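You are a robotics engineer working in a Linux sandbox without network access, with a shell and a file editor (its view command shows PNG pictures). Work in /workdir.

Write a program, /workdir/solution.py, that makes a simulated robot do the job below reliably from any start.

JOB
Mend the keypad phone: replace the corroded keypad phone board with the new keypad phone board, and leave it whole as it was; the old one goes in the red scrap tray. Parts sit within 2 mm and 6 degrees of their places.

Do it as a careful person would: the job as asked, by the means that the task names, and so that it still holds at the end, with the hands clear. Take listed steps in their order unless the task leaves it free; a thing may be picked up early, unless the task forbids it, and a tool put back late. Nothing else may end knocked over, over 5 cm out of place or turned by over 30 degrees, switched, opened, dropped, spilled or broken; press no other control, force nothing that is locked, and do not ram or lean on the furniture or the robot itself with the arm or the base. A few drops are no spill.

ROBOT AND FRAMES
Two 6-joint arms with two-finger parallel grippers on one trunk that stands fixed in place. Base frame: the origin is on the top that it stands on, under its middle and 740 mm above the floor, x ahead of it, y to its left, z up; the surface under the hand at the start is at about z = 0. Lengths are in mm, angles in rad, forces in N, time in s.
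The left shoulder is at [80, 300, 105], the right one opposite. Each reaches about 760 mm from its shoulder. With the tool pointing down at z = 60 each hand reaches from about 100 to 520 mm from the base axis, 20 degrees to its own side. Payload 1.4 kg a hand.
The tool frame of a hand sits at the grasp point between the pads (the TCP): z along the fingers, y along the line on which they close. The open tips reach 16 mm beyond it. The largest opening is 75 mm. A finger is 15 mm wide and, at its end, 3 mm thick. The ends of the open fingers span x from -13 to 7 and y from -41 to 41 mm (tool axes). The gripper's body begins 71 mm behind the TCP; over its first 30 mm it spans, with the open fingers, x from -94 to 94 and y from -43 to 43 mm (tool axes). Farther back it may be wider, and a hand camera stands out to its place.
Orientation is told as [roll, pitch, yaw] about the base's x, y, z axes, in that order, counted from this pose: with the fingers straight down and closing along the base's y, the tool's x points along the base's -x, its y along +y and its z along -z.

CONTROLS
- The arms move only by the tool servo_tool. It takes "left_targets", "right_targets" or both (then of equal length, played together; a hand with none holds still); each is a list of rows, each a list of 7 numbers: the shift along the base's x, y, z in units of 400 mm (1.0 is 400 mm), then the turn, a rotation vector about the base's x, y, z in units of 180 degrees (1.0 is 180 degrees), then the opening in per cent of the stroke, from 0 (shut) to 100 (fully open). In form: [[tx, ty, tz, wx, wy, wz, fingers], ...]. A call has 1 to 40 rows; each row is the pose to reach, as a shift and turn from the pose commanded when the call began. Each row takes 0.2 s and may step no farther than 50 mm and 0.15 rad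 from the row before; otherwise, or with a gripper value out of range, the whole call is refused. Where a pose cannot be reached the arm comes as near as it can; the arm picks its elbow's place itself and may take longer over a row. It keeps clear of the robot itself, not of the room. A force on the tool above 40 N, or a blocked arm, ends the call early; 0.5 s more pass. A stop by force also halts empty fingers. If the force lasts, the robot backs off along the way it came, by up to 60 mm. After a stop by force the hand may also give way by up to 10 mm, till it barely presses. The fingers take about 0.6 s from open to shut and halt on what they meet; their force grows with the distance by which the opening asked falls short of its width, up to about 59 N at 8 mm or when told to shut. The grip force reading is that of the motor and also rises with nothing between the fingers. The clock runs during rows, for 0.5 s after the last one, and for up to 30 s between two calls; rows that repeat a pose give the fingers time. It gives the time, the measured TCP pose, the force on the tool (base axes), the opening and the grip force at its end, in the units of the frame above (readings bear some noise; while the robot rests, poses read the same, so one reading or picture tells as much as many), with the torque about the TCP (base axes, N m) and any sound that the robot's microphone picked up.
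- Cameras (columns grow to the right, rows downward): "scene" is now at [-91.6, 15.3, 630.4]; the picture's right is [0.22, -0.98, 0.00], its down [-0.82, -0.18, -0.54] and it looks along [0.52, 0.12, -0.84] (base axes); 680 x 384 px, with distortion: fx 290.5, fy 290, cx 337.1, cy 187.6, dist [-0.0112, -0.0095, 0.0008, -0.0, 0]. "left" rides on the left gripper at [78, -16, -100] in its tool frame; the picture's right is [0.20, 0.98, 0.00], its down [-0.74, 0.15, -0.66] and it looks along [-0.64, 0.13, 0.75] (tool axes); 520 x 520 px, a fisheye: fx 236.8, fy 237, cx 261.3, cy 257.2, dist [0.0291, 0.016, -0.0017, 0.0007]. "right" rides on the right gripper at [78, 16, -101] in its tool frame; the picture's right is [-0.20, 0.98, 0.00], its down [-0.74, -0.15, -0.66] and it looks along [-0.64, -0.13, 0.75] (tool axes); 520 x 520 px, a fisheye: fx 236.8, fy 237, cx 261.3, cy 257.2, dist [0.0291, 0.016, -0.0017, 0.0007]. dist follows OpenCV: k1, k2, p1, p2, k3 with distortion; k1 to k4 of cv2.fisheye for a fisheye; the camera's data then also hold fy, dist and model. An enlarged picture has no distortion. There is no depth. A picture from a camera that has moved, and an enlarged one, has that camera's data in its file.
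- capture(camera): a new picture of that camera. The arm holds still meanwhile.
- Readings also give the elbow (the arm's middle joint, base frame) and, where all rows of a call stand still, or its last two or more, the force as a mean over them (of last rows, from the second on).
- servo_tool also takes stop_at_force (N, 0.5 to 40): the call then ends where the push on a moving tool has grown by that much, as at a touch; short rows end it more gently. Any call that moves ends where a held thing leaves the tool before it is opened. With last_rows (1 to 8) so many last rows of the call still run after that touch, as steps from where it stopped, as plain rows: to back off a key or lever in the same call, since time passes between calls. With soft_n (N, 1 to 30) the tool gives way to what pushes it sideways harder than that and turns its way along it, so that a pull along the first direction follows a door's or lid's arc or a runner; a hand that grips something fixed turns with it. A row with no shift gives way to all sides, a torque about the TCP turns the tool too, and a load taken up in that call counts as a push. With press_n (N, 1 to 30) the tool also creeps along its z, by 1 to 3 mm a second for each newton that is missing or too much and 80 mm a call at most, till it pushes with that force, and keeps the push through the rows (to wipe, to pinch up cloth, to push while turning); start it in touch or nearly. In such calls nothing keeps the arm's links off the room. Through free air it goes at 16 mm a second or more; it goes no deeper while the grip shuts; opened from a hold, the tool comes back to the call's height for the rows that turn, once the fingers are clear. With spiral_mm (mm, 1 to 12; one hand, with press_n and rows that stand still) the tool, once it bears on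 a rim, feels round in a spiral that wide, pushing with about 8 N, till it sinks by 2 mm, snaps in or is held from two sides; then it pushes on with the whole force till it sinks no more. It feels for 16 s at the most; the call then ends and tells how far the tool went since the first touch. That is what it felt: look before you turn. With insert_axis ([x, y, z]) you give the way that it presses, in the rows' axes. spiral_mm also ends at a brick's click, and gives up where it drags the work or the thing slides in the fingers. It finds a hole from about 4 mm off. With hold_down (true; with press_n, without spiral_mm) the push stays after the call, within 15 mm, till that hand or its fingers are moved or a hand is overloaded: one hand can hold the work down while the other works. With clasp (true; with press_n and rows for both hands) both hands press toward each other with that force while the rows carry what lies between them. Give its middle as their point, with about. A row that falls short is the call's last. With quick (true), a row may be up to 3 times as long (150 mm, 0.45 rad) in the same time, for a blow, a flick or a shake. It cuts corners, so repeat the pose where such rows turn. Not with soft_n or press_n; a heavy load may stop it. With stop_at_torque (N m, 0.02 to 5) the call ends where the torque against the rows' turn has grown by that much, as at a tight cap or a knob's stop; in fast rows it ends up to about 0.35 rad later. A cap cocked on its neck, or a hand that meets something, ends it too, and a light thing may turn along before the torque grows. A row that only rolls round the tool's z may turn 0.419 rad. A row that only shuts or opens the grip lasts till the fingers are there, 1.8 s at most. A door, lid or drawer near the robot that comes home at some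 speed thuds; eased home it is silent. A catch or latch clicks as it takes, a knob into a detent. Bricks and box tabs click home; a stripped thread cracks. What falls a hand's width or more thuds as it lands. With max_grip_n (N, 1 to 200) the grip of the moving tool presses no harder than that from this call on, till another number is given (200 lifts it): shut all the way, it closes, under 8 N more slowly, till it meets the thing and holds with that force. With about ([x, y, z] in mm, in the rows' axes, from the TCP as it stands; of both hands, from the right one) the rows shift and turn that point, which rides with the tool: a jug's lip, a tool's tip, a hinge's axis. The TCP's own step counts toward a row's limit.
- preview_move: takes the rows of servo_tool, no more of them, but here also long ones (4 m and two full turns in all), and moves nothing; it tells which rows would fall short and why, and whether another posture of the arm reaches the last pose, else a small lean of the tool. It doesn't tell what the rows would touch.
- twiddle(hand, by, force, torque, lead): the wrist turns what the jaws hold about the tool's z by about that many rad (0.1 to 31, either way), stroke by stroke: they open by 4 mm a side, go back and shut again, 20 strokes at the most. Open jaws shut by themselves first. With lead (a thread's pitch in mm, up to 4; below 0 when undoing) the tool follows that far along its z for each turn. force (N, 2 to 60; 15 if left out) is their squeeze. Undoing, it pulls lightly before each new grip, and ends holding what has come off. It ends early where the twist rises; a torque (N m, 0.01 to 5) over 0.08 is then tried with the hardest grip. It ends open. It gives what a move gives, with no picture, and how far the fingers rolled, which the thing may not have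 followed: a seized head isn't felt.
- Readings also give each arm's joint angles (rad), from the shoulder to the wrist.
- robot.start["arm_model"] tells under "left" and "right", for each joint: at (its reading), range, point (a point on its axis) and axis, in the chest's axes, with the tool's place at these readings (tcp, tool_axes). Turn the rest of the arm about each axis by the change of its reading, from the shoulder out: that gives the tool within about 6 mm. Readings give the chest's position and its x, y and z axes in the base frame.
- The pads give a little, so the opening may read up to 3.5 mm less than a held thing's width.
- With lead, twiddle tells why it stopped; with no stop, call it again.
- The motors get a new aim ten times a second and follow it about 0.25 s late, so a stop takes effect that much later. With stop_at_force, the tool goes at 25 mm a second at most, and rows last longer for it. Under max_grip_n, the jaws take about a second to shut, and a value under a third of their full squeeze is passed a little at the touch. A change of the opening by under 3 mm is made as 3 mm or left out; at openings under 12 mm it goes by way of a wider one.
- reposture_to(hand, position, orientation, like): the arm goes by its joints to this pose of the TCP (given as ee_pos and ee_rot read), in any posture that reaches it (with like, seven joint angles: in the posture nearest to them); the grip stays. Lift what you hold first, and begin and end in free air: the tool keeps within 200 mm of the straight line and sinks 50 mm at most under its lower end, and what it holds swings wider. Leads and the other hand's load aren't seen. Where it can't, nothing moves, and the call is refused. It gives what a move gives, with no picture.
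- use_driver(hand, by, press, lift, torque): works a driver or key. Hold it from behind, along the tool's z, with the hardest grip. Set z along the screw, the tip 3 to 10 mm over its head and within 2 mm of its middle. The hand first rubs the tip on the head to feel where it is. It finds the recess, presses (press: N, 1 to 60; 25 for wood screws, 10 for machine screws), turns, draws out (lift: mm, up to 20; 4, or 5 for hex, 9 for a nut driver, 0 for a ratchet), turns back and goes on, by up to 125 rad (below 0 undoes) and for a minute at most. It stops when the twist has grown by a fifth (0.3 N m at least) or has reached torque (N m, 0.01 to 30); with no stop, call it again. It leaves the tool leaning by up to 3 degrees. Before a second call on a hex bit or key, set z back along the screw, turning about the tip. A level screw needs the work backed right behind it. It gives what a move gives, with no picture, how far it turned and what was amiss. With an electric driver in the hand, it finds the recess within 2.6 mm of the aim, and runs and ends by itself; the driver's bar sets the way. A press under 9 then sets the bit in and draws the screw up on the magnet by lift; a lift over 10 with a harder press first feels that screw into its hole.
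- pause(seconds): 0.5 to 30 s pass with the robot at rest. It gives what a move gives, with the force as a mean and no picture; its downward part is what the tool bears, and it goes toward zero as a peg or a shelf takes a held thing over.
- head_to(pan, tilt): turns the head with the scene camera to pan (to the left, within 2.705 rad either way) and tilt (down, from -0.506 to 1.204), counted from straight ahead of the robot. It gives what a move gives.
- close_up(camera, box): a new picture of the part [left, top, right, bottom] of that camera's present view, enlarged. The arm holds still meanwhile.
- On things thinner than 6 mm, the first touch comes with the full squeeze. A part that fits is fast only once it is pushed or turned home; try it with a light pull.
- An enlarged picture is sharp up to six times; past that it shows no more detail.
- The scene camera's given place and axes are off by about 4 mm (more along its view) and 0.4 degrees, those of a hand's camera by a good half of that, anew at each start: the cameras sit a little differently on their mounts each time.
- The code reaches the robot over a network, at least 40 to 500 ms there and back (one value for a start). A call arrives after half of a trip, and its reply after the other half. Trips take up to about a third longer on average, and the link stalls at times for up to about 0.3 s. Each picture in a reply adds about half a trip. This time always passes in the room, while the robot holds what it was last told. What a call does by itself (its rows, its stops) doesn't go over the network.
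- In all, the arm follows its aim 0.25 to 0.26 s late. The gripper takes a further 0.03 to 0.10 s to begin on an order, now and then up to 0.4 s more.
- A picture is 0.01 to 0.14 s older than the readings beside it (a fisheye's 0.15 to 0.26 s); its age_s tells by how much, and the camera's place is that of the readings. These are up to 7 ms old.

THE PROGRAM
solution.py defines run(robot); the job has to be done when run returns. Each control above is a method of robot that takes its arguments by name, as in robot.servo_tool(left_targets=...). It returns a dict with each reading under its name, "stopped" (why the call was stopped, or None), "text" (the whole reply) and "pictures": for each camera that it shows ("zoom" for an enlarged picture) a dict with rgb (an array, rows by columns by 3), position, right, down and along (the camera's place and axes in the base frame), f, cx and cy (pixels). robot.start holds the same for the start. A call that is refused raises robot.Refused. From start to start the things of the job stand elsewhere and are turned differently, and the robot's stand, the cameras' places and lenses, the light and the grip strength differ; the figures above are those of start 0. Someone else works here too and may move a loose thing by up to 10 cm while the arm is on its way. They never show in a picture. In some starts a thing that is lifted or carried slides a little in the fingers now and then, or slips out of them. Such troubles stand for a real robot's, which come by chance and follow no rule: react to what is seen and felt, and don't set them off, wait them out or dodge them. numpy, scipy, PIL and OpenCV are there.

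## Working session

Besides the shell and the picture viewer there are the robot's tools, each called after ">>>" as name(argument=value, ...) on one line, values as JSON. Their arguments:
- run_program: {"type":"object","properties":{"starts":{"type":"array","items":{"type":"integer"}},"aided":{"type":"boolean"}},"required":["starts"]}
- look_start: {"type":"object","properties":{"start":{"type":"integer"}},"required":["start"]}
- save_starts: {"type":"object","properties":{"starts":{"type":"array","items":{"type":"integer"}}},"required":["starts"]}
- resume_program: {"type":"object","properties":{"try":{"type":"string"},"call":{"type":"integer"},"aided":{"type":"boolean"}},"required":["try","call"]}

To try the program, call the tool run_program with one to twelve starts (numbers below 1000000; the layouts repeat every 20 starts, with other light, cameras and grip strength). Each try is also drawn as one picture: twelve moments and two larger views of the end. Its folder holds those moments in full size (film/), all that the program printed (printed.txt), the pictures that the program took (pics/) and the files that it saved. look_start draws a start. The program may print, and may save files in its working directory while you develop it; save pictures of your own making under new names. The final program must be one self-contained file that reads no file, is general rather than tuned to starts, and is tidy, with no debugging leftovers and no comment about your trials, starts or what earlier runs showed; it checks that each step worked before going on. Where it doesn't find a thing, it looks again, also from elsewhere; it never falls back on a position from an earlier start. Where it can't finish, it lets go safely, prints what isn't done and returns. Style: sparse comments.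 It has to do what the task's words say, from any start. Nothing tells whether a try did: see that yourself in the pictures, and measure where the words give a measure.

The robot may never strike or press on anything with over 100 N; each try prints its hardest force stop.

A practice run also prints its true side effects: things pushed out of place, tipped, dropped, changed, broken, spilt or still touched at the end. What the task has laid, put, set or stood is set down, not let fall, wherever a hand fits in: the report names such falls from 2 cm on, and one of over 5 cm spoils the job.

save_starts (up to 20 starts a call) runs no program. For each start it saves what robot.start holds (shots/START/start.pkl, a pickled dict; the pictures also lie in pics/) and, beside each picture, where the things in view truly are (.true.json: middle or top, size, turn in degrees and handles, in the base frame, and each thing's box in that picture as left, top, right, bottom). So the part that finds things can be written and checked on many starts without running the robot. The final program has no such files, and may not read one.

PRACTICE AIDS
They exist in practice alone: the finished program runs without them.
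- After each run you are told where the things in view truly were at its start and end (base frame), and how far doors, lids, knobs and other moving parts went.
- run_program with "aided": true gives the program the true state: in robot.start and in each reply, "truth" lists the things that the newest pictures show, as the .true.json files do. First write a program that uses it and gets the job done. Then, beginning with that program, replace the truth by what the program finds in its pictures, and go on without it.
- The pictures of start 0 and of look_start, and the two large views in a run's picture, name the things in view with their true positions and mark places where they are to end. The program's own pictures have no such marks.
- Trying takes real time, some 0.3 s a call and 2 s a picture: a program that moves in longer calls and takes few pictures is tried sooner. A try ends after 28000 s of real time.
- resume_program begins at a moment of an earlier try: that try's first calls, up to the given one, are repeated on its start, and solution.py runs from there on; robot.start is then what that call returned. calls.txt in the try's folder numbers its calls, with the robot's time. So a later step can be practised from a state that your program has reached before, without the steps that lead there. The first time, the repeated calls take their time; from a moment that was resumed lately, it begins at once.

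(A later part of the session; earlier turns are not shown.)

```bash
cd /workdir && sed -n 1,340p src/e_job.py
```

```text
# ---------------------------------------------------------------- the job

BENCH_MIDDLE, BENCH_HALF = (330, 100), (220, 460)
PARK = {'left': pose((340, 400, 110), DOWN), 'right': pose((300, -400, 150), DOWN)}
EMPTY_HEIGHT, CARRY_HEIGHT = 68.0, 49.0


def levelled(T):
    return flat(*T[:3, 3], yaw_of(T))


def offset(T):
    """How far a pose is from the origin: sideways, upward, and in degrees."""
    middle = apply(T, (0, 0, SEAT))
    return norm(middle[:2]), middle[2] - SEAT, math.degrees(norm(rotvec(T)))


class Repair:
    """The left hand does the work; the right one holds the clamp and fetches what falls on its side."""

    def __init__(self, robot):
        self.robot, self.hands = robot, []
        self.hands += [Hand(robot, side, self.hands) for side in ('left', 'right')]
        self.left, self.right = self.hands
        self.hand = self.left
        self.clamp, self.tray = make_clamp(), make_tray()
        self.old, self.new = make_board('corroded board'), make_board('new board')
        self.cover, self.frame = make_cover(), make_frame()
        self.back = self.cover
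        self.mapped, self.shift = {}, np.zeros(3)
        self.held, self.grip, self.in_hand = None, None, None
        self.stack, self.braced, self.missed = self.back.top, False, False
        self.slants = cycle([1.0, 1.25, 0.75])

    # ---- moving about

    def travel_height(self):
        return self.hand.floor + (CARRY_HEIGHT if self.held else EMPTY_HEIGHT)

    def move_to(self, goal):
        sag = self.hand.sag[2]
        self.hand.travel(lifted(goal, sag), self.travel_height() + sag)
        self.check_grip()

    def hover(self, T, shift=(0, 0, 0)):
        yaw = float(np.clip(wrap(yaw_of(T)), -1.0, 1.0))
        over = flat(*T[:2, 3], self.travel_height(), yaw) @ flat(*shift[:2], 0, shift[2])
        self.move_to(self.hand.leaning(over @ self.hand.tool(0)))

    def park(self, hand):
        if not hand.parked:
            hand.travel(PARK[hand.side], 80)
            hand.parked = True

    # ---- finding things

    def overview(self):
        picture = self.robot.capture(camera='scene')['pictures']['scene']
        low, high = np.subtract(BENCH_MIDDLE, BENCH_HALF), np.add(BENCH_MIDDLE, BENCH_HALF)
        shot, camera = Shot(picture), camera_pose(picture)
        uv = shot.project(apply(inv(camera), box(low[0], high[0], low[1], high[1], 0, 30)))
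        window = np.r_[uv.min(0).clip(0, None), np.minimum(uv.max(0), shot.size - 1)]
        picture = self.robot.close_up(camera='scene', box=window.tolist())['pictures']['zoom']
        return Shot(picture), camera_pose(picture)

    def sight(self, thing, shot, camera, plane, half, levels=(0,)):
        """A thing's pose by its colours, at one of some levels over a plane, or None."""
        span = 180 if thing in (self.old, self.new, self.frame) else 90
        yaws = np.radians(np.arange(-span, span, 5))
        twin = self.left.seen.get({self.old: self.new, self.new: self.old}.get(thing))
        best, found = 0.45, None
        for z in levels:
            view = TopView(shot, inv(plane) @ camera, (0, 0), half, z + thing.top)
            for score, x, y, yaw in view.matches(thing.pattern, yaws, norm(thing.half) + 12):
                T, score = plane @ flat(x, y, z, yaw), score - 0.003 * abs(z)
                if score > best and (twin is None or norm(twin[:2, 3] - T[:2, 3]) > 40):
                    best, found = score, T
        return found

    def survey(self, *things):
        """Looks for things with the head's camera; tells whether all were found."""
        shot, camera = self.overview()
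        found = 0
        for thing in things:
            z = MAT + 5 - thing.bottom if isinstance(thing, Part) else 0.0
            T = self.sight(thing, shot, camera, flat(*BENCH_MIDDLE, z), BENCH_HALF)
            if T is not None:
                self.mapped[thing], self.hand.seen[thing] = T, pose(self.shift) @ T
                found += 1
        return found == len(things)

    def glance(self, hand, thing, around):
        """Looks for a thing in the hand camera's wide view, around a pose."""
        shot = Shot(self.robot.capture(camera=hand.side)['pictures'][hand.side])
        if self.held and hand is self.hand:
            shot.block(apply(inv(hand.mount) @ self.in_hand, self.held.body(4)))
        T = self.sight(thing, shot, hand.read @ hand.mount, pose(around[:3, 3], hand.slope), (180, 180),
                       levels=range(-18, 31, 6))
        if T is not None:
            hand.seen[thing] = T
        return T is not None

    def measure(self, *things, hand=None, rough=False):
        """Fits things in one enlarged picture, from where they were last seen."""
        hand = hand or self.hand
        held = self.held if hand is self.hand else None
        if held:
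            self.check_grip()
            hand.seen[held] = hand.read @ self.in_hand
        bodies = {thing: apply(hand.in_camera(hand.seen[thing]), thing.body(14 if rough else 3)) for thing in things}
        shot = hand.shoot(np.vstack(list(bodies.values())))
        for thing in sorted(things, key=lambda thing: thing is not held):
            before, in_front = hand.seen[thing], []
            if thing is self.clamp:
                in_front.append(box(-53.8, 53.8, -23.3, 23.3, PLATE, self.stack))
            if held and thing is not held:
                in_front.append(apply(inv(before) @ hand.seen[held], held.body(1.5)))
            hints = hand.in_camera(before), rough, [faces_of(solid) for solid in in_front]
            fit = thing.locate(shot, *hints)
            if fit.share < 0.92 and isinstance(thing, Part) and len(things) > 1:
                fit = max(fit, thing.locate(hand.shoot(bodies[thing]), *hints), key=lambda fit: fit.share)
            T = hand.read @ hand.mount @ fit.T
            expected = not rough and max(map(abs, offset(inv(before) @ T))) < 4
            tipped = not isinstance(thing, Part) and tilt_of(pose(axes=hand.slope.T) @ T) > 10
            if fit.share < (0.62 if expected else 0.76) or fit.count < 60 or tipped:
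                raise Setback(f'the {thing.name} is not where it was')
            hand.seen[thing] = T
            if thing is held:
                depth, self.in_hand = self.in_hand[2, 3], hand.mount @ fit.T
                if self.in_hand[2, 3] > depth + 4:
                    raise Setback(f'the {thing.name} has slid in the fingers')
            if thing is self.clamp:
                hand.slope = T[:3, :3] @ rot((0, 0, -yaw_of(T)))

    def search(self, thing):
        """Looks all over the bench: from the head, then with the arm aside, then with the hand's camera."""
        hand = self.hand
        if self.survey(thing):
            return
        self.hover(PARK[hand.side])
        if self.survey(thing):
            return
        for y in (420, 240, 60, -100) if hand is self.left else (-240, -60):
            T = flat(320, y, hand.floor + MAT - thing.bottom)
            self.hover(T)
            if self.glance(hand, thing, T):
                return
        raise Lost(f'the {thing.name} is nowhere to be seen')

    def find(self, thing):
        """Brings the hand over a thing, wherever it has got to, and measures it."""
        hand = self.hand
        shifts = [(0, 0, 0), (0, 0, 0), (15, 20, 0.3), (15, -20, -0.3), (-20, 0, 0)]
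        aside = (70 if hand is self.left else -70) if self.held else 0
        lost = thing not in hand.seen
        for attempt, shift in enumerate(2 * shifts):
            if lost or attempt == len(shifts):
                self.search(thing)
            before = hand.seen[thing]
            self.hover(before, np.add(shift, (0, aside, 0)))
            lost = not self.glance(hand, thing, before)
            if not lost and norm(hand.seen[thing][:2, 3] - before[:2, 3]) < 35:
                try:
                    return self.measure(thing, rough=True)
                except Setback:
                    self.check_grip()
        raise Lost(f'the {thing.name} cannot be made out')

    def find_clamp(self):
        """Also takes from the clamp the table's height, and how far the head's camera is off."""
        self.find(self.clamp)
        clamp = self.left.seen[self.clamp]
        self.left.floor = clamp[2, 3]
        shift = clamp[:3, 3] - self.mapped.get(self.clamp, pose())[:3, 3]
        if norm(shift) < 35 and not self.shift.any():
            self.shift = shift
            for thing in self.mapped.keys() - {self.clamp}:
                self.left.seen[thing] = pose(shift) @ self.mapped[thing]
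        if not self.held:
            self.left.lean_to_reach(clamp)

    def free_spot(self):
        """A clear place on the mat, near the clamp but off the ways that the boards take."""
        hand, seen = self.hand, self.left.seen
        view = TopView(*self.overview(), BENCH_MIDDLE, BENCH_HALF, MAT)
        clamp, options = seen[self.clamp], []
        free = cv2.medianBlur((view.tones['mat'] > 0.5).astype(np.uint8), 5)
        off_way = np.ones_like(free)

        def cells(points):
            return ((points[:, :2] - self.shift[:2] - view.corner) / view.CELL).astype(np.int32)

        for thing in seen.keys() - {self.held}:
            cv2.fillConvexPoly(free, cv2.convexHull(cells(apply(seen[thing], thing.body()))), 0)
            cv2.polylines(off_way, [cells(np.array([clamp[:3, 3], seen[thing][:3, 3]]))], False, 0)
        room = cv2.distanceTransform(np.pad(free, 1), cv2.DIST_L2, 5)[1:-1, 1:-1] * view.CELL
        off_way = cv2.distanceTransform(off_way, cv2.DIST_L2, 5) * view.CELL
        for yaw in (-0.6, -0.3, 0.0, 0.3, 0.6):
            footprint = view.stamp([(-54, 54, -24, 24), (-15, 35, -40, 40)], yaw, 70) > 0
            clearance = cv2.erode(room, footprint.astype(np.uint8))
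            for j, i in np.argwhere(clearance[::4, ::4] > 10) * 4:
                place = view.corner + view.CELL * np.array([i, j]) + self.shift[:2]
                merit = 10 * min(clearance[j, i], 32) + 3 * min(off_way[j, i], 110) - 30 * abs(yaw)
                options.append((norm(place - clamp[:2, 3]) - merit, *place, yaw))
        for _, x, y, yaw in sorted(options):
            T = pose((x, y, hand.floor), hand.slope @ rot((0, 0, yaw)))
            if (norm(T[:2, 3] - hand.model['point'][0][:2]) > 200
                    and hand.reaches(T @ hand.tool(EMPTY_HEIGHT), 0.1)):
                return lifted(T, MAT - SEAT)
        raise Trouble('there is no room on the mat')

    def place_of(self, part):
        """A part's pose relative to its place in the clamp, as last seen."""
        return inv(self.left.seen[self.clamp]) @ self.left.seen[part]

    def is_home(self, part, slack=1.0):
        aside, above, degrees = offset(self.place_of(part))
        return max(aside, abs(above), degrees / 1.5) < slack

    def lies_home(self, part, slack):
        """Looks whether a part lies in its place; a doubtful look is repeated from higher up."""
        for again in (False, True):
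            if again:
                self.raise_by(8)
            self.left.seen[part] = self.left.seen[self.clamp]
            with suppress(Setback):
                self.measure(self.clamp, part)
                if self.is_home(part, slack):
                    return True
        return False

    def in_clamp(self, part):
        """Whether a part lies squarely between the guides, clipped or not."""
        if self.held or part in self.left.seen and offset(self.place_of(part))[0] > 20:
            return False
        return self.lies_home(part, slack=3.5) and offset(self.place_of(part))[0] < 1.2

    # ---- picking up and setting down

    def check_grip(self):
        hand = self.hand
        if self.held and abs(hand.opening - self.grip.width + 0.5) > 4:
            part, self.held = self.held, None
            hand.seen[part] = levelled(hand.read @ self.in_hand)
            hand.seen[part][2, 3] = hand.floor + MAT + 6 - SEAT
            raise Setback(f'the {part.name} slipped out of the fingers')

    def grasp(self, part, grip, *nearby):
        hand, along = self.hand, pose((grip.x, 0, 0))
        hand.grip = grip.width + 9
        for z, within in ((part.top + 14, 1.5), (part.top + 4, 0.8), *[(grip.z, 0.5)] * 3):
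            hand.settle(hand.seen[part] @ along @ hand.tool(z), within)
            if apply(inv(hand.seen[part]) @ hand.read, (0, 0, TIP))[2] > max(z + 3, part.top - 3):
                raise Setback(f'the fingers find no room beside the {part.name}')
            self.measure(part, *nearby)
            miss = gap(hand.seen[part] @ along @ hand.tool(grip.z), hand.read)
            if abs(miss[2]) < 0.6 and max(abs(miss) * EVEN) < 1.5:
                break
        hand.jaws(0, rest=8, max_grip_n=part.force)
        self.held, self.grip, self.in_hand = part, grip, inv(hand.read) @ hand.seen[part]
        self.check_grip()

    def raise_by(self, height, pace=3):
        self.hand.go(lifted(self.hand.aim, height), pace)
        self.check_grip()

    def way_out(self, part):
        """The direction away from the clamp for a part that lies on the mat against it; else zero."""
        points = apply(self.place_of(part), part.shape.points)
        xy, half = points[:, :2], self.clamp.half
        outward = xy.mean(0) - xy.mean(0).clip(-half, half)
        if outward.any() and (abs(xy) - half).max(1).min() < 10 and points[:, 2].min() < part.top - SEAT + 9:
            return self.left.seen[self.clamp][:3, :2] @ outward / norm(outward)
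        return np.zeros(3)

    def drag(self, part, shift):
        """Slides a part over the mat under the fingertips."""
        hand = self.hand
        top = flat(*apply(hand.seen[part], (0, 0, part.top)), yaw_of(hand.seen[part]))
        goal = hand.leaning(top @ hand.tool(0))
        hand.grip = 12
        hand.settle(lifted(goal, 6), 1.5)
        touch = moved(hand.aim, gap(goal, hand.read))
        there = pose(shift) @ touch
        for aim in (hand.bent(touch, (0, 0, -12)), hand.bent(there, (0, 0, -12)), lifted(there, 20)):
            hand.go(aim, pace=3)

    def take(self, part, grip=None):
        """Lifts a part that has just been found. One that has fallen against the clamp is first slid clear."""
        hand, away = self.hand, self.way_out(part)
        if self.missed and away.any():
            self.missed = False
            self.drag(part, 35 * away)
            self.find(part)
        self.missed, grip = True, grip or next(part.grips)
        seat = [] if part is self.old else [hand.seen[self.clamp]]
        hand.lean_to_reach(hand.seen[part] @ pose((grip.x, 0, 0)), *seat)
        self.grasp(part, grip)
        if away.any():
            hand.go(pose(15 * away + (0, 0, 1)) @ hand.aim, pace=3)
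        level = hand.read[2, 3]
        self.raise_by(16)
        if hand.read[2, 3] < level + 5:
            self.raise_by(-16)
            self.release()
            raise Setback(f'the {part.name} does not come up')
        self.measure(part)
        self.missed = False

    def fetch(self, part):
        """Makes sure that the hand holds the part, and knows how."""
        if self.held is part:
            self.measure(part)
        else:
            self.find(part)
            self.take(part)

    def release(self, room=9):
        hand, part, self.held = self.hand, self.held, None
        hand.seen[part] = hand.read @ self.in_hand
        hand.jaws(self.grip.width + room, rest=5)
        hand.go(hand.aim @ pose((0, 0, -28)), pace=5)

    def set_down(self, goal, room=9):
        """Lowers the held part toward a pose of the tool until it bears, and lets it go."""
        hand = self.hand
        hand.settle(lifted(goal, 14), 2.0)
        lag = hand.read[2, 3] - hand.aim[2, 3]
        for _ in range(10):
            self.raise_by(-4, pace=2)
            if hand.read[2, 3] - hand.aim[2, 3] > lag + 5:
                break
        self.release(room)

    def lay_aside(self, part):
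        self.fetch(part)
        spot = self.free_spot()
        self.move_to(lifted(spot @ inv(self.in_hand), 30))
```

```bash
cd /workdir && sed -n 341,680p src/e_job.py
```

```text
        self.measure(part)
        self.set_down(spot @ inv(self.in_hand))
        self.measure(part)

    def sort_out_back(self):
        """Two pops in a row mean a loose cover, which a mishap may have shifted on the frame or
        parted from it. It is lifted alone; if the frame stays, the two go singly from then on."""
        cover, clips, seen = self.cover, self.left.clips, self.left.seen
        if self.back is self.frame or ('pop', 'pop') not in zip(clips, clips[1:]) or self.in_clamp(cover):
            return
        if self.held:
            self.lay_aside(cover)
        self.find(cover)
        seen[self.frame] = seen[cover]
        self.take(cover, BY_COVER)
        self.lay_aside(cover)
        try:
            self.find(self.frame)
        except Lost:
            del seen[self.frame]
            clips[:] = ['pop']
        else:
            self.back, cover.bottom, cover.grips = self.frame, SEAM, cycle([BY_COVER])

    # ---- putting parts into the clamp

    def over_place(self, height, sideways=0.0):
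        """The tool's pose that holds the part at this height over its place."""
        return self.left.seen[self.clamp] @ flat(0, sideways, height) @ inv(self.in_hand)

    def carry_to_clamp(self):
        self.move_to(self.over_place(CARRY_HEIGHT - SEAT))
        self.measure(self.clamp, self.held)

    def line_up(self, height, within):
        for _ in range(4):
            self.left.settle(self.over_place(height), within)
            self.measure(self.clamp, self.held)
            aside, above, degrees = offset(flat(0, 0, -height) @ self.place_of(self.held))
            if max(aside, abs(above) / 2, degrees) < within:
                return

    def press(self, touch, force, wiggle=0.0):
        """Presses straight down from a pose that just touches, and eases off again."""
        hand = self.left
        firm = hand.bent(touch, (0, 0, -force))
        with suppress(Stop):
            hand.play(hand.path(firm, 8) + (hand.shake(firm, wiggle, 6) if wiggle else [firm]))
        hand.go(touch, pace=10)

    def seat(self):
        """Lets the guides lead the held back, frame or cover into its place, and presses it home."""
        hand, part = self.left, self.held
        self.carry_to_clamp()
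        self.line_up(GUIDES + 10 - part.bottom, 1.5)
        self.line_up(GUIDES + 3.7 - part.bottom, 1.0)
        touch = moved(hand.aim, gap(self.over_place(-2), hand.read))
        firm = hand.bent(touch, (0, 0, -6))
        hand.play(hand.path(touch, 1.5) + hand.shake(touch, 1, 6) + hand.path(firm, 3, touch) + hand.shake(firm))
        self.measure(self.clamp, part)
        if not self.is_home(part, slack=4.5):
            raise Setback(f'the {part.name} has not gone between the guides')
        self.press(touch, 28)
        self.stack = part.top
        self.release()

    # ---- opening the phone

    def brace_pose(self, y, z):
        """The right tool slanting in from the side, with its tips at (y, z) over the clamp's plate."""
        clamp = self.right.seen[self.clamp]
        tips = apply(clamp, (-24, y, z))
        away = tips - self.right.model['point'][0]
        askew = wrap(math.atan2(away[1], away[0]) - math.pi / 2 - yaw_of(clamp))
        swivel = np.clip(min(-0.3, 0.3 * askew), askew - 0.26, askew + 1.0)
        axes = clamp[:3, :3] @ rot((0, 0, swivel)) @ rot((math.pi / 4, 0, 0)) @ DOWN
        return pose(tips, axes) @ pose((0, 0, -TIP))

    def brace(self):
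        """Holds the clamp down with the right fingertips, since the clips are stronger than its weight."""
        hand = self.right
        self.unbrace()
        self.park(self.left)
        hand.seen[self.clamp] = levelled(self.left.seen[self.clamp])
        hand.seen[self.clamp][2, 3] = 0
        hand.grip = 75
        hand.travel(self.brace_pose(-40, 90), 90)
        if not self.glance(hand, self.clamp, hand.seen[self.clamp]):
            raise Setback('the right hand does not see the clamp')
        self.measure(self.clamp, hand=hand, rough=True)
        hand.grip = 0
        for y, z, within in ((-42, 45, 2.0), (-33, 24, 1.0)):
            hand.settle(self.brace_pose(y, z), within)
            self.measure(self.clamp, hand=hand)
        touch = moved(hand.aim, gap(self.brace_pose(-31.5, PLATE), hand.read))
        self.braced = True
        hand.play(hand.path(touch, 2) + hand.shake(touch, 0.5, 8))
        hand.go(hand.bent(touch, (0, 0, -11)), pace=4)
        if hand.force[2] < 5:
            raise Setback('the right hand does not bear on the clamp')

    def unbrace(self):
        if self.braced:
            self.right.go(self.brace_pose(-33, PLATE + 4), pace=5)
            self.right.go(self.brace_pose(-44, 34), pace=5)
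            self.braced = False
        if self.hand is self.left:
            self.park(self.right)

    def pull(self):
        """Pulls harder and harder, at a slant, so that the guides help to keep the shell down."""
        hand, start, level = self.left, self.left.aim, self.left.read[2, 3]
        direction = hand.seen[self.clamp][:3, :3] @ (0, next(self.slants), 1)
        for force in range(4, 25):
            hand.go(hand.bent(start, force * direction, (0, 0, TIP + 4)))
            self.check_grip()
            if hand.read[2, 3] > level + 11:
                return
        raise Setback('the frame does not let go')

    def board_shows(self):
        """Whether a board lies open in the clamp, judged past the side of the held back."""
        hand = self.left
        self.stack = self.old.top
        self.move_to(self.over_place(CARRY_HEIGHT - SEAT, sideways=45))
        self.measure(self.clamp, self.back)
        T = hand.in_camera(hand.seen[self.clamp])
        shot = hand.shoot(apply(T, self.clamp.body()))
        tones = TopView(shot, inv(T), (-26, -8), (60, 50), self.old.top).tones
        return (tones['green'] + tones['gold'])[20:30, 21:39].mean() > 0.3

    def open_phone(self):
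        """Pulls frame, battery and cover off as one. If the shell comes along, it is pressed back first."""
        with suppress(Lost):
            self.find_clamp()
        if self.in_clamp(self.back):
            self.brace()
            self.hover(self.left.seen[self.clamp])
            self.measure(self.clamp, self.back)
            self.grasp(self.back, BY_FRAME, self.clamp)
            self.pull()
        else:
            self.fetch(self.back)
            self.find_clamp()
        opened = self.board_shows()
        self.unbrace()
        if not opened:
            self.seat()
            raise Setback('the shell came out of the clamp with the frame')

    # ---- the boards

    def old_board_in_tray(self):
        seen, board = self.hand.seen, self.old
        self.measure(self.tray, board)
        corners = apply(inv(seen[self.tray]) @ seen[board], board.body())
        return (abs(corners[:, :2]) < self.tray.half).all() and corners[:, 2].mean() < 20

    def lay_in_tray(self):
        hand, board = self.hand, self.old
        self.find(self.tray)
        for height in (38, 26):
            tray = hand.seen[self.tray]
            goal = hand.leaning(tray @ flat(0, 0, 8 + height - SEAT) @ inv(self.in_hand), tray[:3, 0])
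            if height > 30:
                hand.settle(goal, 2.5)
                self.measure(self.tray, board)
        lean = math.acos(min(1, (goal @ self.in_hand)[:3, 2] @ tray[:3, 2]))
        self.set_down(lifted(goal, 2 - height + board.half[1] * math.sin(lean)), room=7)
        hand.seen[board] = hand.seen[self.tray] @ flat(0, 0, 8 - SEAT)
        if not self.old_board_in_tray():
            raise Setback('the corroded board is not inside the tray')

    def pass_to_right(self):
        left, right = self.hands
        self.park(left)
        self.hand, right.seen, right.slope = right, dict(left.seen), np.eye(3)
        self.find(self.old)
        right.floor = left.floor + (right.seen[self.old] - left.seen[self.old])[2, 3]

    def pass_to_left(self):
        if self.hand is self.right:
            self.park(self.right)
            self.hand, self.left.seen[self.old] = self.left, self.right.seen[self.old]

    def scrap_old_board(self):
        board, seen = self.old, self.left.seen
        seen.setdefault(board, seen[self.clamp])
        if not self.held:
            self.pass_to_left()
            self.find(board)
            if norm(seen[board][:2, 3] - seen.get(self.tray, pose())[:2, 3]) < 50 and self.old_board_in_tray():
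                return
            for hand in self.hands:
                hand.lean_to_reach(seen[board] @ pose((BY_SHIELD.x, 0, 0)))
            if self.right.lean < self.left.lean and not self.is_home(board, slack=20):
                self.pass_to_right()
            self.take(board)
        self.lay_in_tray()
        self.pass_to_left()

    def work_onto_pins(self):
        """Rests the board lightly on the pins and shifts it until they enter its holes."""
        hand = self.left
        aim = moved(hand.aim, gap(self.over_place(-2), hand.read))
        for _ in range(8):
            hand.play(hand.path(aim, 1.0) + hand.shake(aim))
            self.measure(self.clamp, self.new)
            if offset(self.place_of(self.new))[1] < 1.4:
                return
            aim = moved(aim, gap(self.over_place(0), hand.read) * (0.7, 0.7, 0, 0.5, 0.5, 0.5) - (0, 0, 0.3, 0, 0, 0))
        raise Setback('the pins do not enter the new board')

    def fit_new_board(self):
        self.fetch(self.new)
        self.find_clamp()
        self.carry_to_clamp()
        self.line_up(14, 1.5)
        self.line_up(6, 0.9)
        self.work_onto_pins()
        self.release()
        if not self.lies_home(self.new, slack=1.7):
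            raise Setback('the new board is not on its pins')

    # ---- closing the phone

    def put_on(self, part):
        if not self.in_clamp(part):
            self.fetch(part)
            self.find_clamp()
            self.seat()

    def press_cover(self, force, wiggle):
        hand = self.left
        hand.grip = 0
        hand.settle(hand.seen[self.clamp] @ hand.tool(self.cover.top + 6), 1.5)
        hand.go(lifted(hand.aim, -7), pace=2)
        self.press(hand.aim, force, wiggle)
        self.raise_by(22, pace=5)
        hand.jaws(60)
        self.measure(self.clamp, self.cover)

    def close_phone(self):
        """Presses until the cover is home and a further press brings no more snap."""
        clips = self.left.clips
        self.put_on(self.cover)
        for force, wiggle in ((30, 0), (33, 1), (35, 1)):
            before = len(clips)
            self.press_cover(force, wiggle)
            if self.is_home(self.cover) and clips[before - 1:] == ['snap']:
                return
        if not self.is_home(self.cover):
            raise Setback('the cover has not snapped home')

    # ---- the whole

    def clear_hand(self):
        """Raises the working hand; it keeps what it holds, unless that is in its seat."""
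        hand, part = self.hand, self.held
        if part in (self.cover, self.frame):
            hand.seen[part] = hand.read @ self.in_hand
            if self.is_home(part, slack=6):
                hand.go(hand.read, pace=5)
                self.stack = part.top
                self.release()
        if not self.held:
            hand.jaws(max(hand.opening, 30))
        hand.go(hand.at_least(hand.aim, self.travel_height()), pace=6)

    def try_each(self, *steps):
        for step in steps:
            with suppress(Trouble, self.robot.Refused):
                step()

    def recover(self):
        self.try_each(self.check_grip, self.clear_hand, self.unbrace)

    def attempt(self, step, remedy=None, tries=15):
        for k in range(tries):
            try:
                if k and remedy:
                    remedy()
                return step()
            except (Setback, self.robot.Refused) as setback:
                if k == tries - 1:
                    raise Trouble(setback)
                print(f'{setback}; trying again')
                self.recover()

    def prepare(self):
        for hand in self.hands:
            for _ in range(3):
                if hand.calibrate():
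                    break
                hand.go(moved(hand.aim, np.array([-40.0, 20, 0, 0, 0, 0])))
        self.survey(self.clamp, self.new, self.tray)
        self.find_clamp()

    def withdraw(self):
        self.recover()
        self.try_each(lambda: self.held and self.lay_aside(self.held), lambda: self.park(self.hand))

    def run(self):
        steps = [('find the things', self.prepare),
                 ('open the phone', self.open_phone, self.sort_out_back),
                 ('lay its back aside', lambda: self.lay_aside(self.back), self.sort_out_back),
                 ('scrap the corroded board', self.scrap_old_board),
                 ('fit the new board', self.fit_new_board),
                 ('put the back on', lambda: self.put_on(self.back), self.sort_out_back),
                 ('close the phone', self.close_phone, self.sort_out_back)]
        try:
            while steps:
                self.attempt(*steps[0][1:])
                del steps[0]
            print('The phone is mended.')
        except Exception as trouble:
            print(f'Stopped, as {trouble}. Not done: {", ".join(step[0] for step in steps)}.')
        self.withdraw()


def run(robot):
    Repair(robot).run()
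```

>>> run_program(starts=[500,501,502,503,504,505])

```text
start 500: the program ran to its end; ended at 392 s after 168 calls; force stops 0; side effects: none; picture: runs/046_start500/film.png
truly, at the start (base frame, mm): phone clamp middle [302.0, 92.0, 18.0], turned -109.0 degrees; new keypad phone board middle [332.0, 281.0, 15.0], turned -89.0 degrees; blue front shell middle [302.0, 92.0, 22.0], turned -109.0 degrees; black middle frame middle [302.0, 92.0, 26.0], turned -109.0 degrees; blue battery cover middle [302.0, 92.0, 31.0], turned -109.0 degrees; red scrap tray inside top [338.0, -159.0, 8.0], turned -89.0 degrees; red scrap tray middle [338.0, -159.0, 14.0], turned -89.0 degrees; water damage lesson board middle [354.0, 111.0, 7.0], turned -89.0 degrees; leaflet middle [640.0, 186.0, 133.0], turned -89.0 degrees
truly, at the end (base frame, mm): phone clamp middle [302.0, 92.0, 18.0], turned -109.0 degrees; new keypad phone board middle [302.0, 92.0, 24.0], turned -109.0 degrees; blue front shell middle [302.0, 92.0, 22.0], turned -109.0 degrees; black middle frame middle [302.0, 92.0, 26.0], turned -109.0 degrees; blue battery cover middle [302.0, 92.0, 31.0], turned -109.0 degrees; corroded keypad phone board middle [350.0, -163.0, 10.0], turned -89.0 degrees; red scrap tray inside top [338.0, -159.0, 8.0], turned -89.0 degrees; red scrap tray middle [338.0, -159.0, 14.0], turned -89.0 degrees; water damage lesson board middle [354.0, 111.0, 7.0], turned -89.0 degrees; leaflet middle [640.0, 186.0, 133.0], turned -89.0 degrees
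The phone is mended.

start 501: the program ran to its end; ended at 710 s after 300 calls; force stops 0; side effects: none; picture: runs/046_start501/film.png
truly, at the start (base frame, mm): phone clamp middle [315.0, 36.0, 18.0], turned -67.0 degrees; new keypad phone board middle [345.0, 270.0, 15.0], turned -90.0 degrees; blue front shell middle [315.0, 36.0, 22.0], turned -67.0 degrees; black middle frame middle [315.0, 36.0, 26.0], turned -67.0 degrees; blue battery cover middle [315.0, 36.0, 31.0], turned -67.0 degrees; red scrap tray inside top [345.0, -170.0, 8.0], turned -90.0 degrees; red scrap tray middle [345.0, -170.0, 14.0], turned -90.0 degrees; water damage lesson board middle [365.0, 100.0, 7.0], turned -90.0 degrees; leaflet middle [636.0, 91.0, 133.0], turned -90.0 degrees
truly, at the end (base frame, mm): phone clamp middle [315.0, 37.0, 18.0], turned -67.0 degrees; new keypad phone board middle [315.0, 37.0, 24.0], turned -67.0 degrees; blue front shell middle [315.0, 37.0, 22.0], turned -67.0 degrees; black middle frame middle [315.0, 37.0, 26.0], turned -67.0 degrees; blue battery cover middle [315.0, 37.0, 31.0], turned -67.0 degrees; corroded keypad phone board middle [344.0, -169.0, 10.0], turned -90.0 degrees; red scrap tray inside top [345.0, -170.0, 8.0], turned -90.0 degrees; red scrap tray middle [345.0, -170.0, 14.0], turned -90.0 degrees; water damage lesson board middle [365.0, 101.0, 7.0], turned -90.0 degrees; leaflet middle [636.0, 91.0, 133.0], turned -90.0 degrees
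the shell came out of the clamp with the frame; trying again
The phone is mended.

start 502: the program ran to its end; ended at 454 s after 191 calls; force stops 0; side effects: none; picture: runs/046_start502/film.png
truly, at the start (base frame, mm): phone clamp middle [387.0, 91.0, 18.0], turned -115.0 degrees; new keypad phone board middle [328.0, 335.0, 15.0], turned -89.0 degrees; blue front shell middle [387.0, 91.0, 22.0], turned -115.0 degrees; black middle frame middle [387.0, 91.0, 26.0], turned -115.0 degrees; blue battery cover middle [387.0, 91.0, 31.0], turned -115.0 degrees; red scrap tray inside top [337.0, -105.0, 8.0], turned -89.0 degrees; water damage lesson board middle [351.0, 166.0, 7.0], turned -89.0 degrees; red scrap tray middle [337.0, -105.0, 14.0], turned -89.0 degrees; leaflet middle [635.0, 150.0, 133.0], turned -90.0 degrees
truly, at the end (base frame, mm): phone clamp middle [388.0, 92.0, 18.0], turned -115.0 degrees; new keypad phone board middle [387.0, 92.0, 24.0], turned -115.0 degrees; blue front shell middle [388.0, 92.0, 22.0], turned -115.0 degrees; black middle frame middle [388.0, 92.0, 26.0], turned -115.0 degrees; blue battery cover middle [388.0, 92.0, 31.0], turned -115.0 degrees; corroded keypad phone board middle [336.0, -106.0, 10.0], turned -89.0 degrees; red scrap tray inside top [337.0, -107.0, 8.0], turned -89.0 degrees; water damage lesson board middle [351.0, 166.0, 7.0], turned -89.0 degrees; red scrap tray middle [337.0, -107.0, 14.0], turned -89.0 degrees; leaflet middle [635.0, 150.0, 133.0], turned -90.0 degrees
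the left arm was cut short (stopped in row 10 (left hand): the held thing left the tool; the commanded pose is now the measured one); trying again
The phone is mended.

start 503: the program ran to its end; ended at 369 s after 181 calls; force stops 0; side effects: none; picture: runs/046_start503/film.png
truly, at the start (base frame, mm): phone clamp middle [409.0, 55.0, 18.0], turned -70.0 degrees; new keypad phone board middle [318.0, 261.0, 15.0], turned -88.0 degrees; blue front shell middle [409.0, 55.0, 22.0], turned -70.0 degrees; black middle frame middle [409.0, 55.0, 26.0], turned -70.0 degrees; blue battery cover middle [409.0, 55.0, 31.0], turned -70.0 degrees; red scrap tray inside top [336.0, -179.0, 8.0], turned -88.0 degrees; red scrap tray middle [336.0, -179.0, 14.0], turned -88.0 degrees; water damage lesson board middle [345.0, 92.0, 7.0], turned -88.0 degrees; leaflet middle [635.0, 100.0, 133.0], turned -90.0 degrees
truly, at the end (base frame, mm): phone clamp middle [408.0, 55.0, 18.0], turned -70.0 degrees; new keypad phone board middle [408.0, 55.0, 24.0], turned -70.0 degrees; blue front shell middle [408.0, 55.0, 22.0], turned -70.0 degrees; black middle frame middle [408.0, 55.0, 26.0], turned -70.0 degrees; blue battery cover middle [408.0, 55.0, 31.0], turned -70.0 degrees; corroded keypad phone board middle [335.0, -180.0, 10.0], turned -88.0 degrees; red scrap tray inside top [336.0, -179.0, 8.0], turned -88.0 degrees; red scrap tray middle [336.0, -179.0, 14.0], turned -88.0 degrees; water damage lesson board middle [345.0, 92.0, 7.0], turned -88.0 degrees; leaflet middle [635.0, 100.0, 133.0], turned -90.0 degrees
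The phone is mended.

start 504: the program ran to its end; ended at 483 s after 210 calls; force stops 0; side effects: none; picture: runs/046_start504/film.png
truly, at the start (base frame, mm): phone clamp middle [331.0, 88.0, 18.0], turned -55.0 degrees; new keypad phone board middle [340.0, 300.0, 15.0], turned -90.0 degrees; blue front shell middle [331.0, 88.0, 22.0], turned -55.0 degrees; black middle frame middle [331.0, 88.0, 26.0], turned -55.0 degrees; blue battery cover middle [331.0, 88.0, 31.0], turned -55.0 degrees; red scrap tray inside top [343.0, -140.0, 8.0], turned -90.0 degrees; water damage lesson board middle [361.0, 130.0, 7.0], turned -90.0 degrees; red scrap tray middle [343.0, -140.0, 14.0], turned -90.0 degrees; leaflet middle [642.0, 174.0, 133.0], turned -90.0 degrees
truly, at the end (base frame, mm): phone clamp middle [330.0, 89.0, 18.0], turned -54.0 degrees; new keypad phone board middle [330.0, 89.0, 24.0], turned -55.0 degrees; blue front shell middle [330.0, 89.0, 22.0], turned -54.0 degrees; black middle frame middle [330.0, 89.0, 26.0], turned -54.0 degrees; blue battery cover middle [330.0, 89.0, 31.0], turned -54.0 degrees; corroded keypad phone board middle [343.0, -136.0, 10.0], turned -92.0 degrees; red scrap tray inside top [343.0, -140.0, 8.0], turned -90.0 degrees; water damage lesson board middle [361.0, 130.0, 7.0], turned -90.0 degrees; red scrap tray middle [343.0, -140.0, 14.0], turned -90.0 degrees; leaflet middle [642.0, 174.0, 133.0], turned -90.0 degrees
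the left arm was cut short (stopped in row 17 (left hand): the held thing left the tool; the commanded pose is now the measured one); trying again
the left arm was cut short (stopped in row 7 (left hand): the held thing left the tool; the commanded pose is now the measured one); trying again
The phone is mended.

start 505: the program ran to its end; ended at 547 s after 271 calls; force stops 0; side effects: none; picture: runs/046_start505/film.png
truly, at the start (base frame, mm): phone clamp middle [365.0, 175.0, 18.0], turned -79.0 degrees; new keypad phone board middle [281.0, 371.0, 15.0], turned -90.0 degrees; blue front shell middle [365.0, 175.0, 22.0], turned -79.0 degrees; black middle frame middle [365.0, 175.0, 26.0], turned -79.0 degrees; blue battery cover middle [365.0, 175.0, 31.0], turned -79.0 degrees; red scrap tray inside top [279.0, -69.0, 8.0], turned -90.0 degrees; water damage lesson board middle [300.0, 201.0, 7.0], turned -90.0 degrees; leaflet middle [583.0, 259.0, 133.0], turned -89.0 degrees; red scrap tray middle [279.0, -69.0, 14.0], turned -90.0 degrees
truly, at the end (base frame, mm): phone clamp middle [365.0, 177.0, 18.0], turned -78.0 degrees; new keypad phone board middle [365.0, 177.0, 24.0], turned -78.0 degrees; blue front shell middle [365.0, 177.0, 22.0], turned -78.0 degrees; black middle frame middle [365.0, 177.0, 26.0], turned -78.0 degrees; blue battery cover middle [364.0, 177.0, 31.0], turned -78.0 degrees; corroded keypad phone board middle [278.0, -67.0, 10.0], turned -90.0 degrees; red scrap tray inside top [279.0, -69.0, 8.0], turned -90.0 degrees; water damage lesson board middle [300.0, 202.0, 7.0], turned -90.0 degrees; leaflet middle [583.0, 259.0, 133.0], turned -89.0 degrees; red scrap tray middle [279.0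, -69.0, 14.0], turned -90.0 degrees
the left arm was cut short (stopped in row 2 (left hand): the held thing left the tool; the commanded pose is now the measured one); trying again
the shell came out of the clamp with the frame; trying again
the left arm was cut short (stopped in row 3 (left hand): the held thing left the tool; the commanded pose is now the measured one); trying again
The phone is mended.
```

View /workdir/runs/046_start505/film.png

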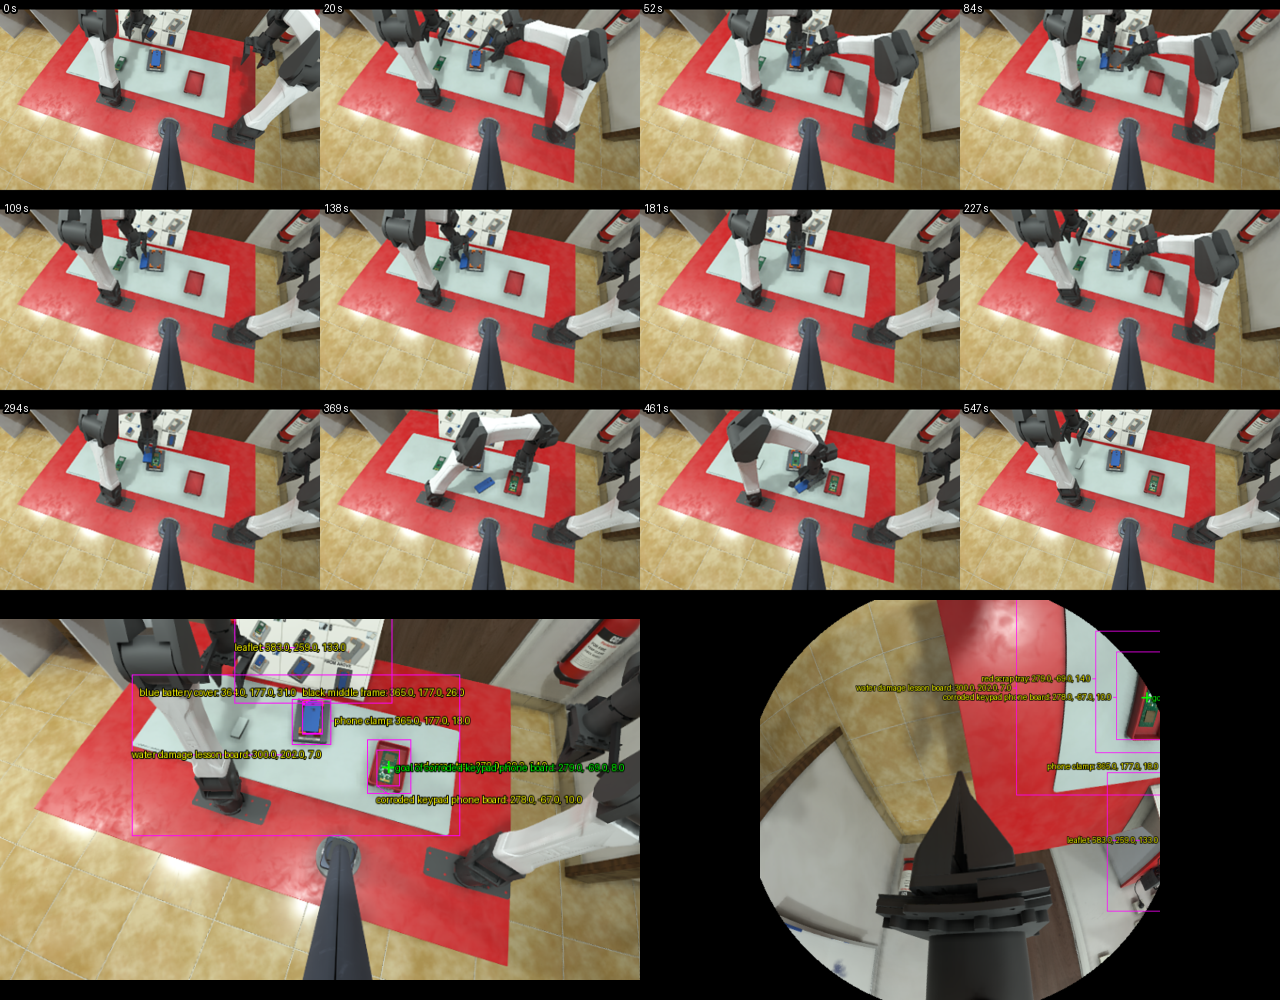

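View /workdir/runs/046_start501/film.png

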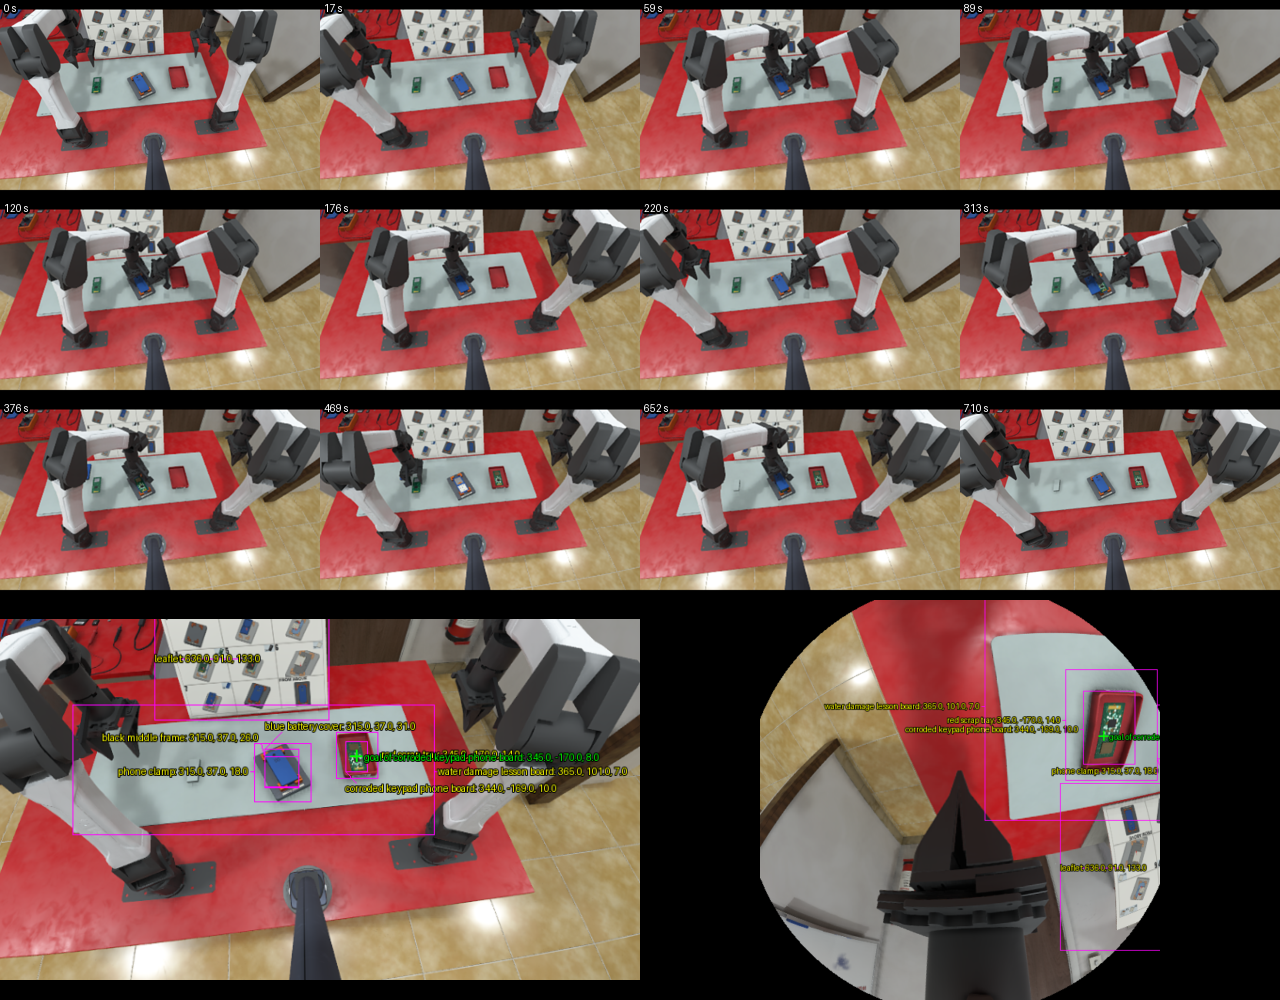

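```bash
cd /workdir && cp -r src old/src_046 && cp solution.py old/solution_046.py && ls runs/046_start505 && tail -30 runs/046_start505/calls.txt | cut -c1-220
```

```text
calls.txt
film
film.png
pics
printed.txt
solution.py
242 490.0 s close_up
243 492.6 s servo_tool
244 494.6 s servo_tool
245 494.8 s close_up
246 498.1 s servo_tool
247 498.2 s capture
248 499.5 s close_up
249 501.7 s servo_tool
250 501.8 s close_up
251 506.2 s servo_tool
252 506.3 s close_up
253 510.3 s servo_tool
254 510.4 s close_up
255 518.8 s servo_tool
256 519.0 s close_up
257 521.4 s servo_tool
258 523.4 s servo_tool
259 525.2 s servo_tool
260 527.2 s servo_tool
261 527.4 s close_up
262 531.4 s servo_tool
263 533.0 s servo_tool
264 535.5 s servo_tool
265 537.7 s servo_tool
266 539.5 s servo_tool
267 541.1 s servo_tool
268 541.2 s close_up
269 542.8 s servo_tool
270 544.0 s servo_tool
271 547.1 s servo_tool
```

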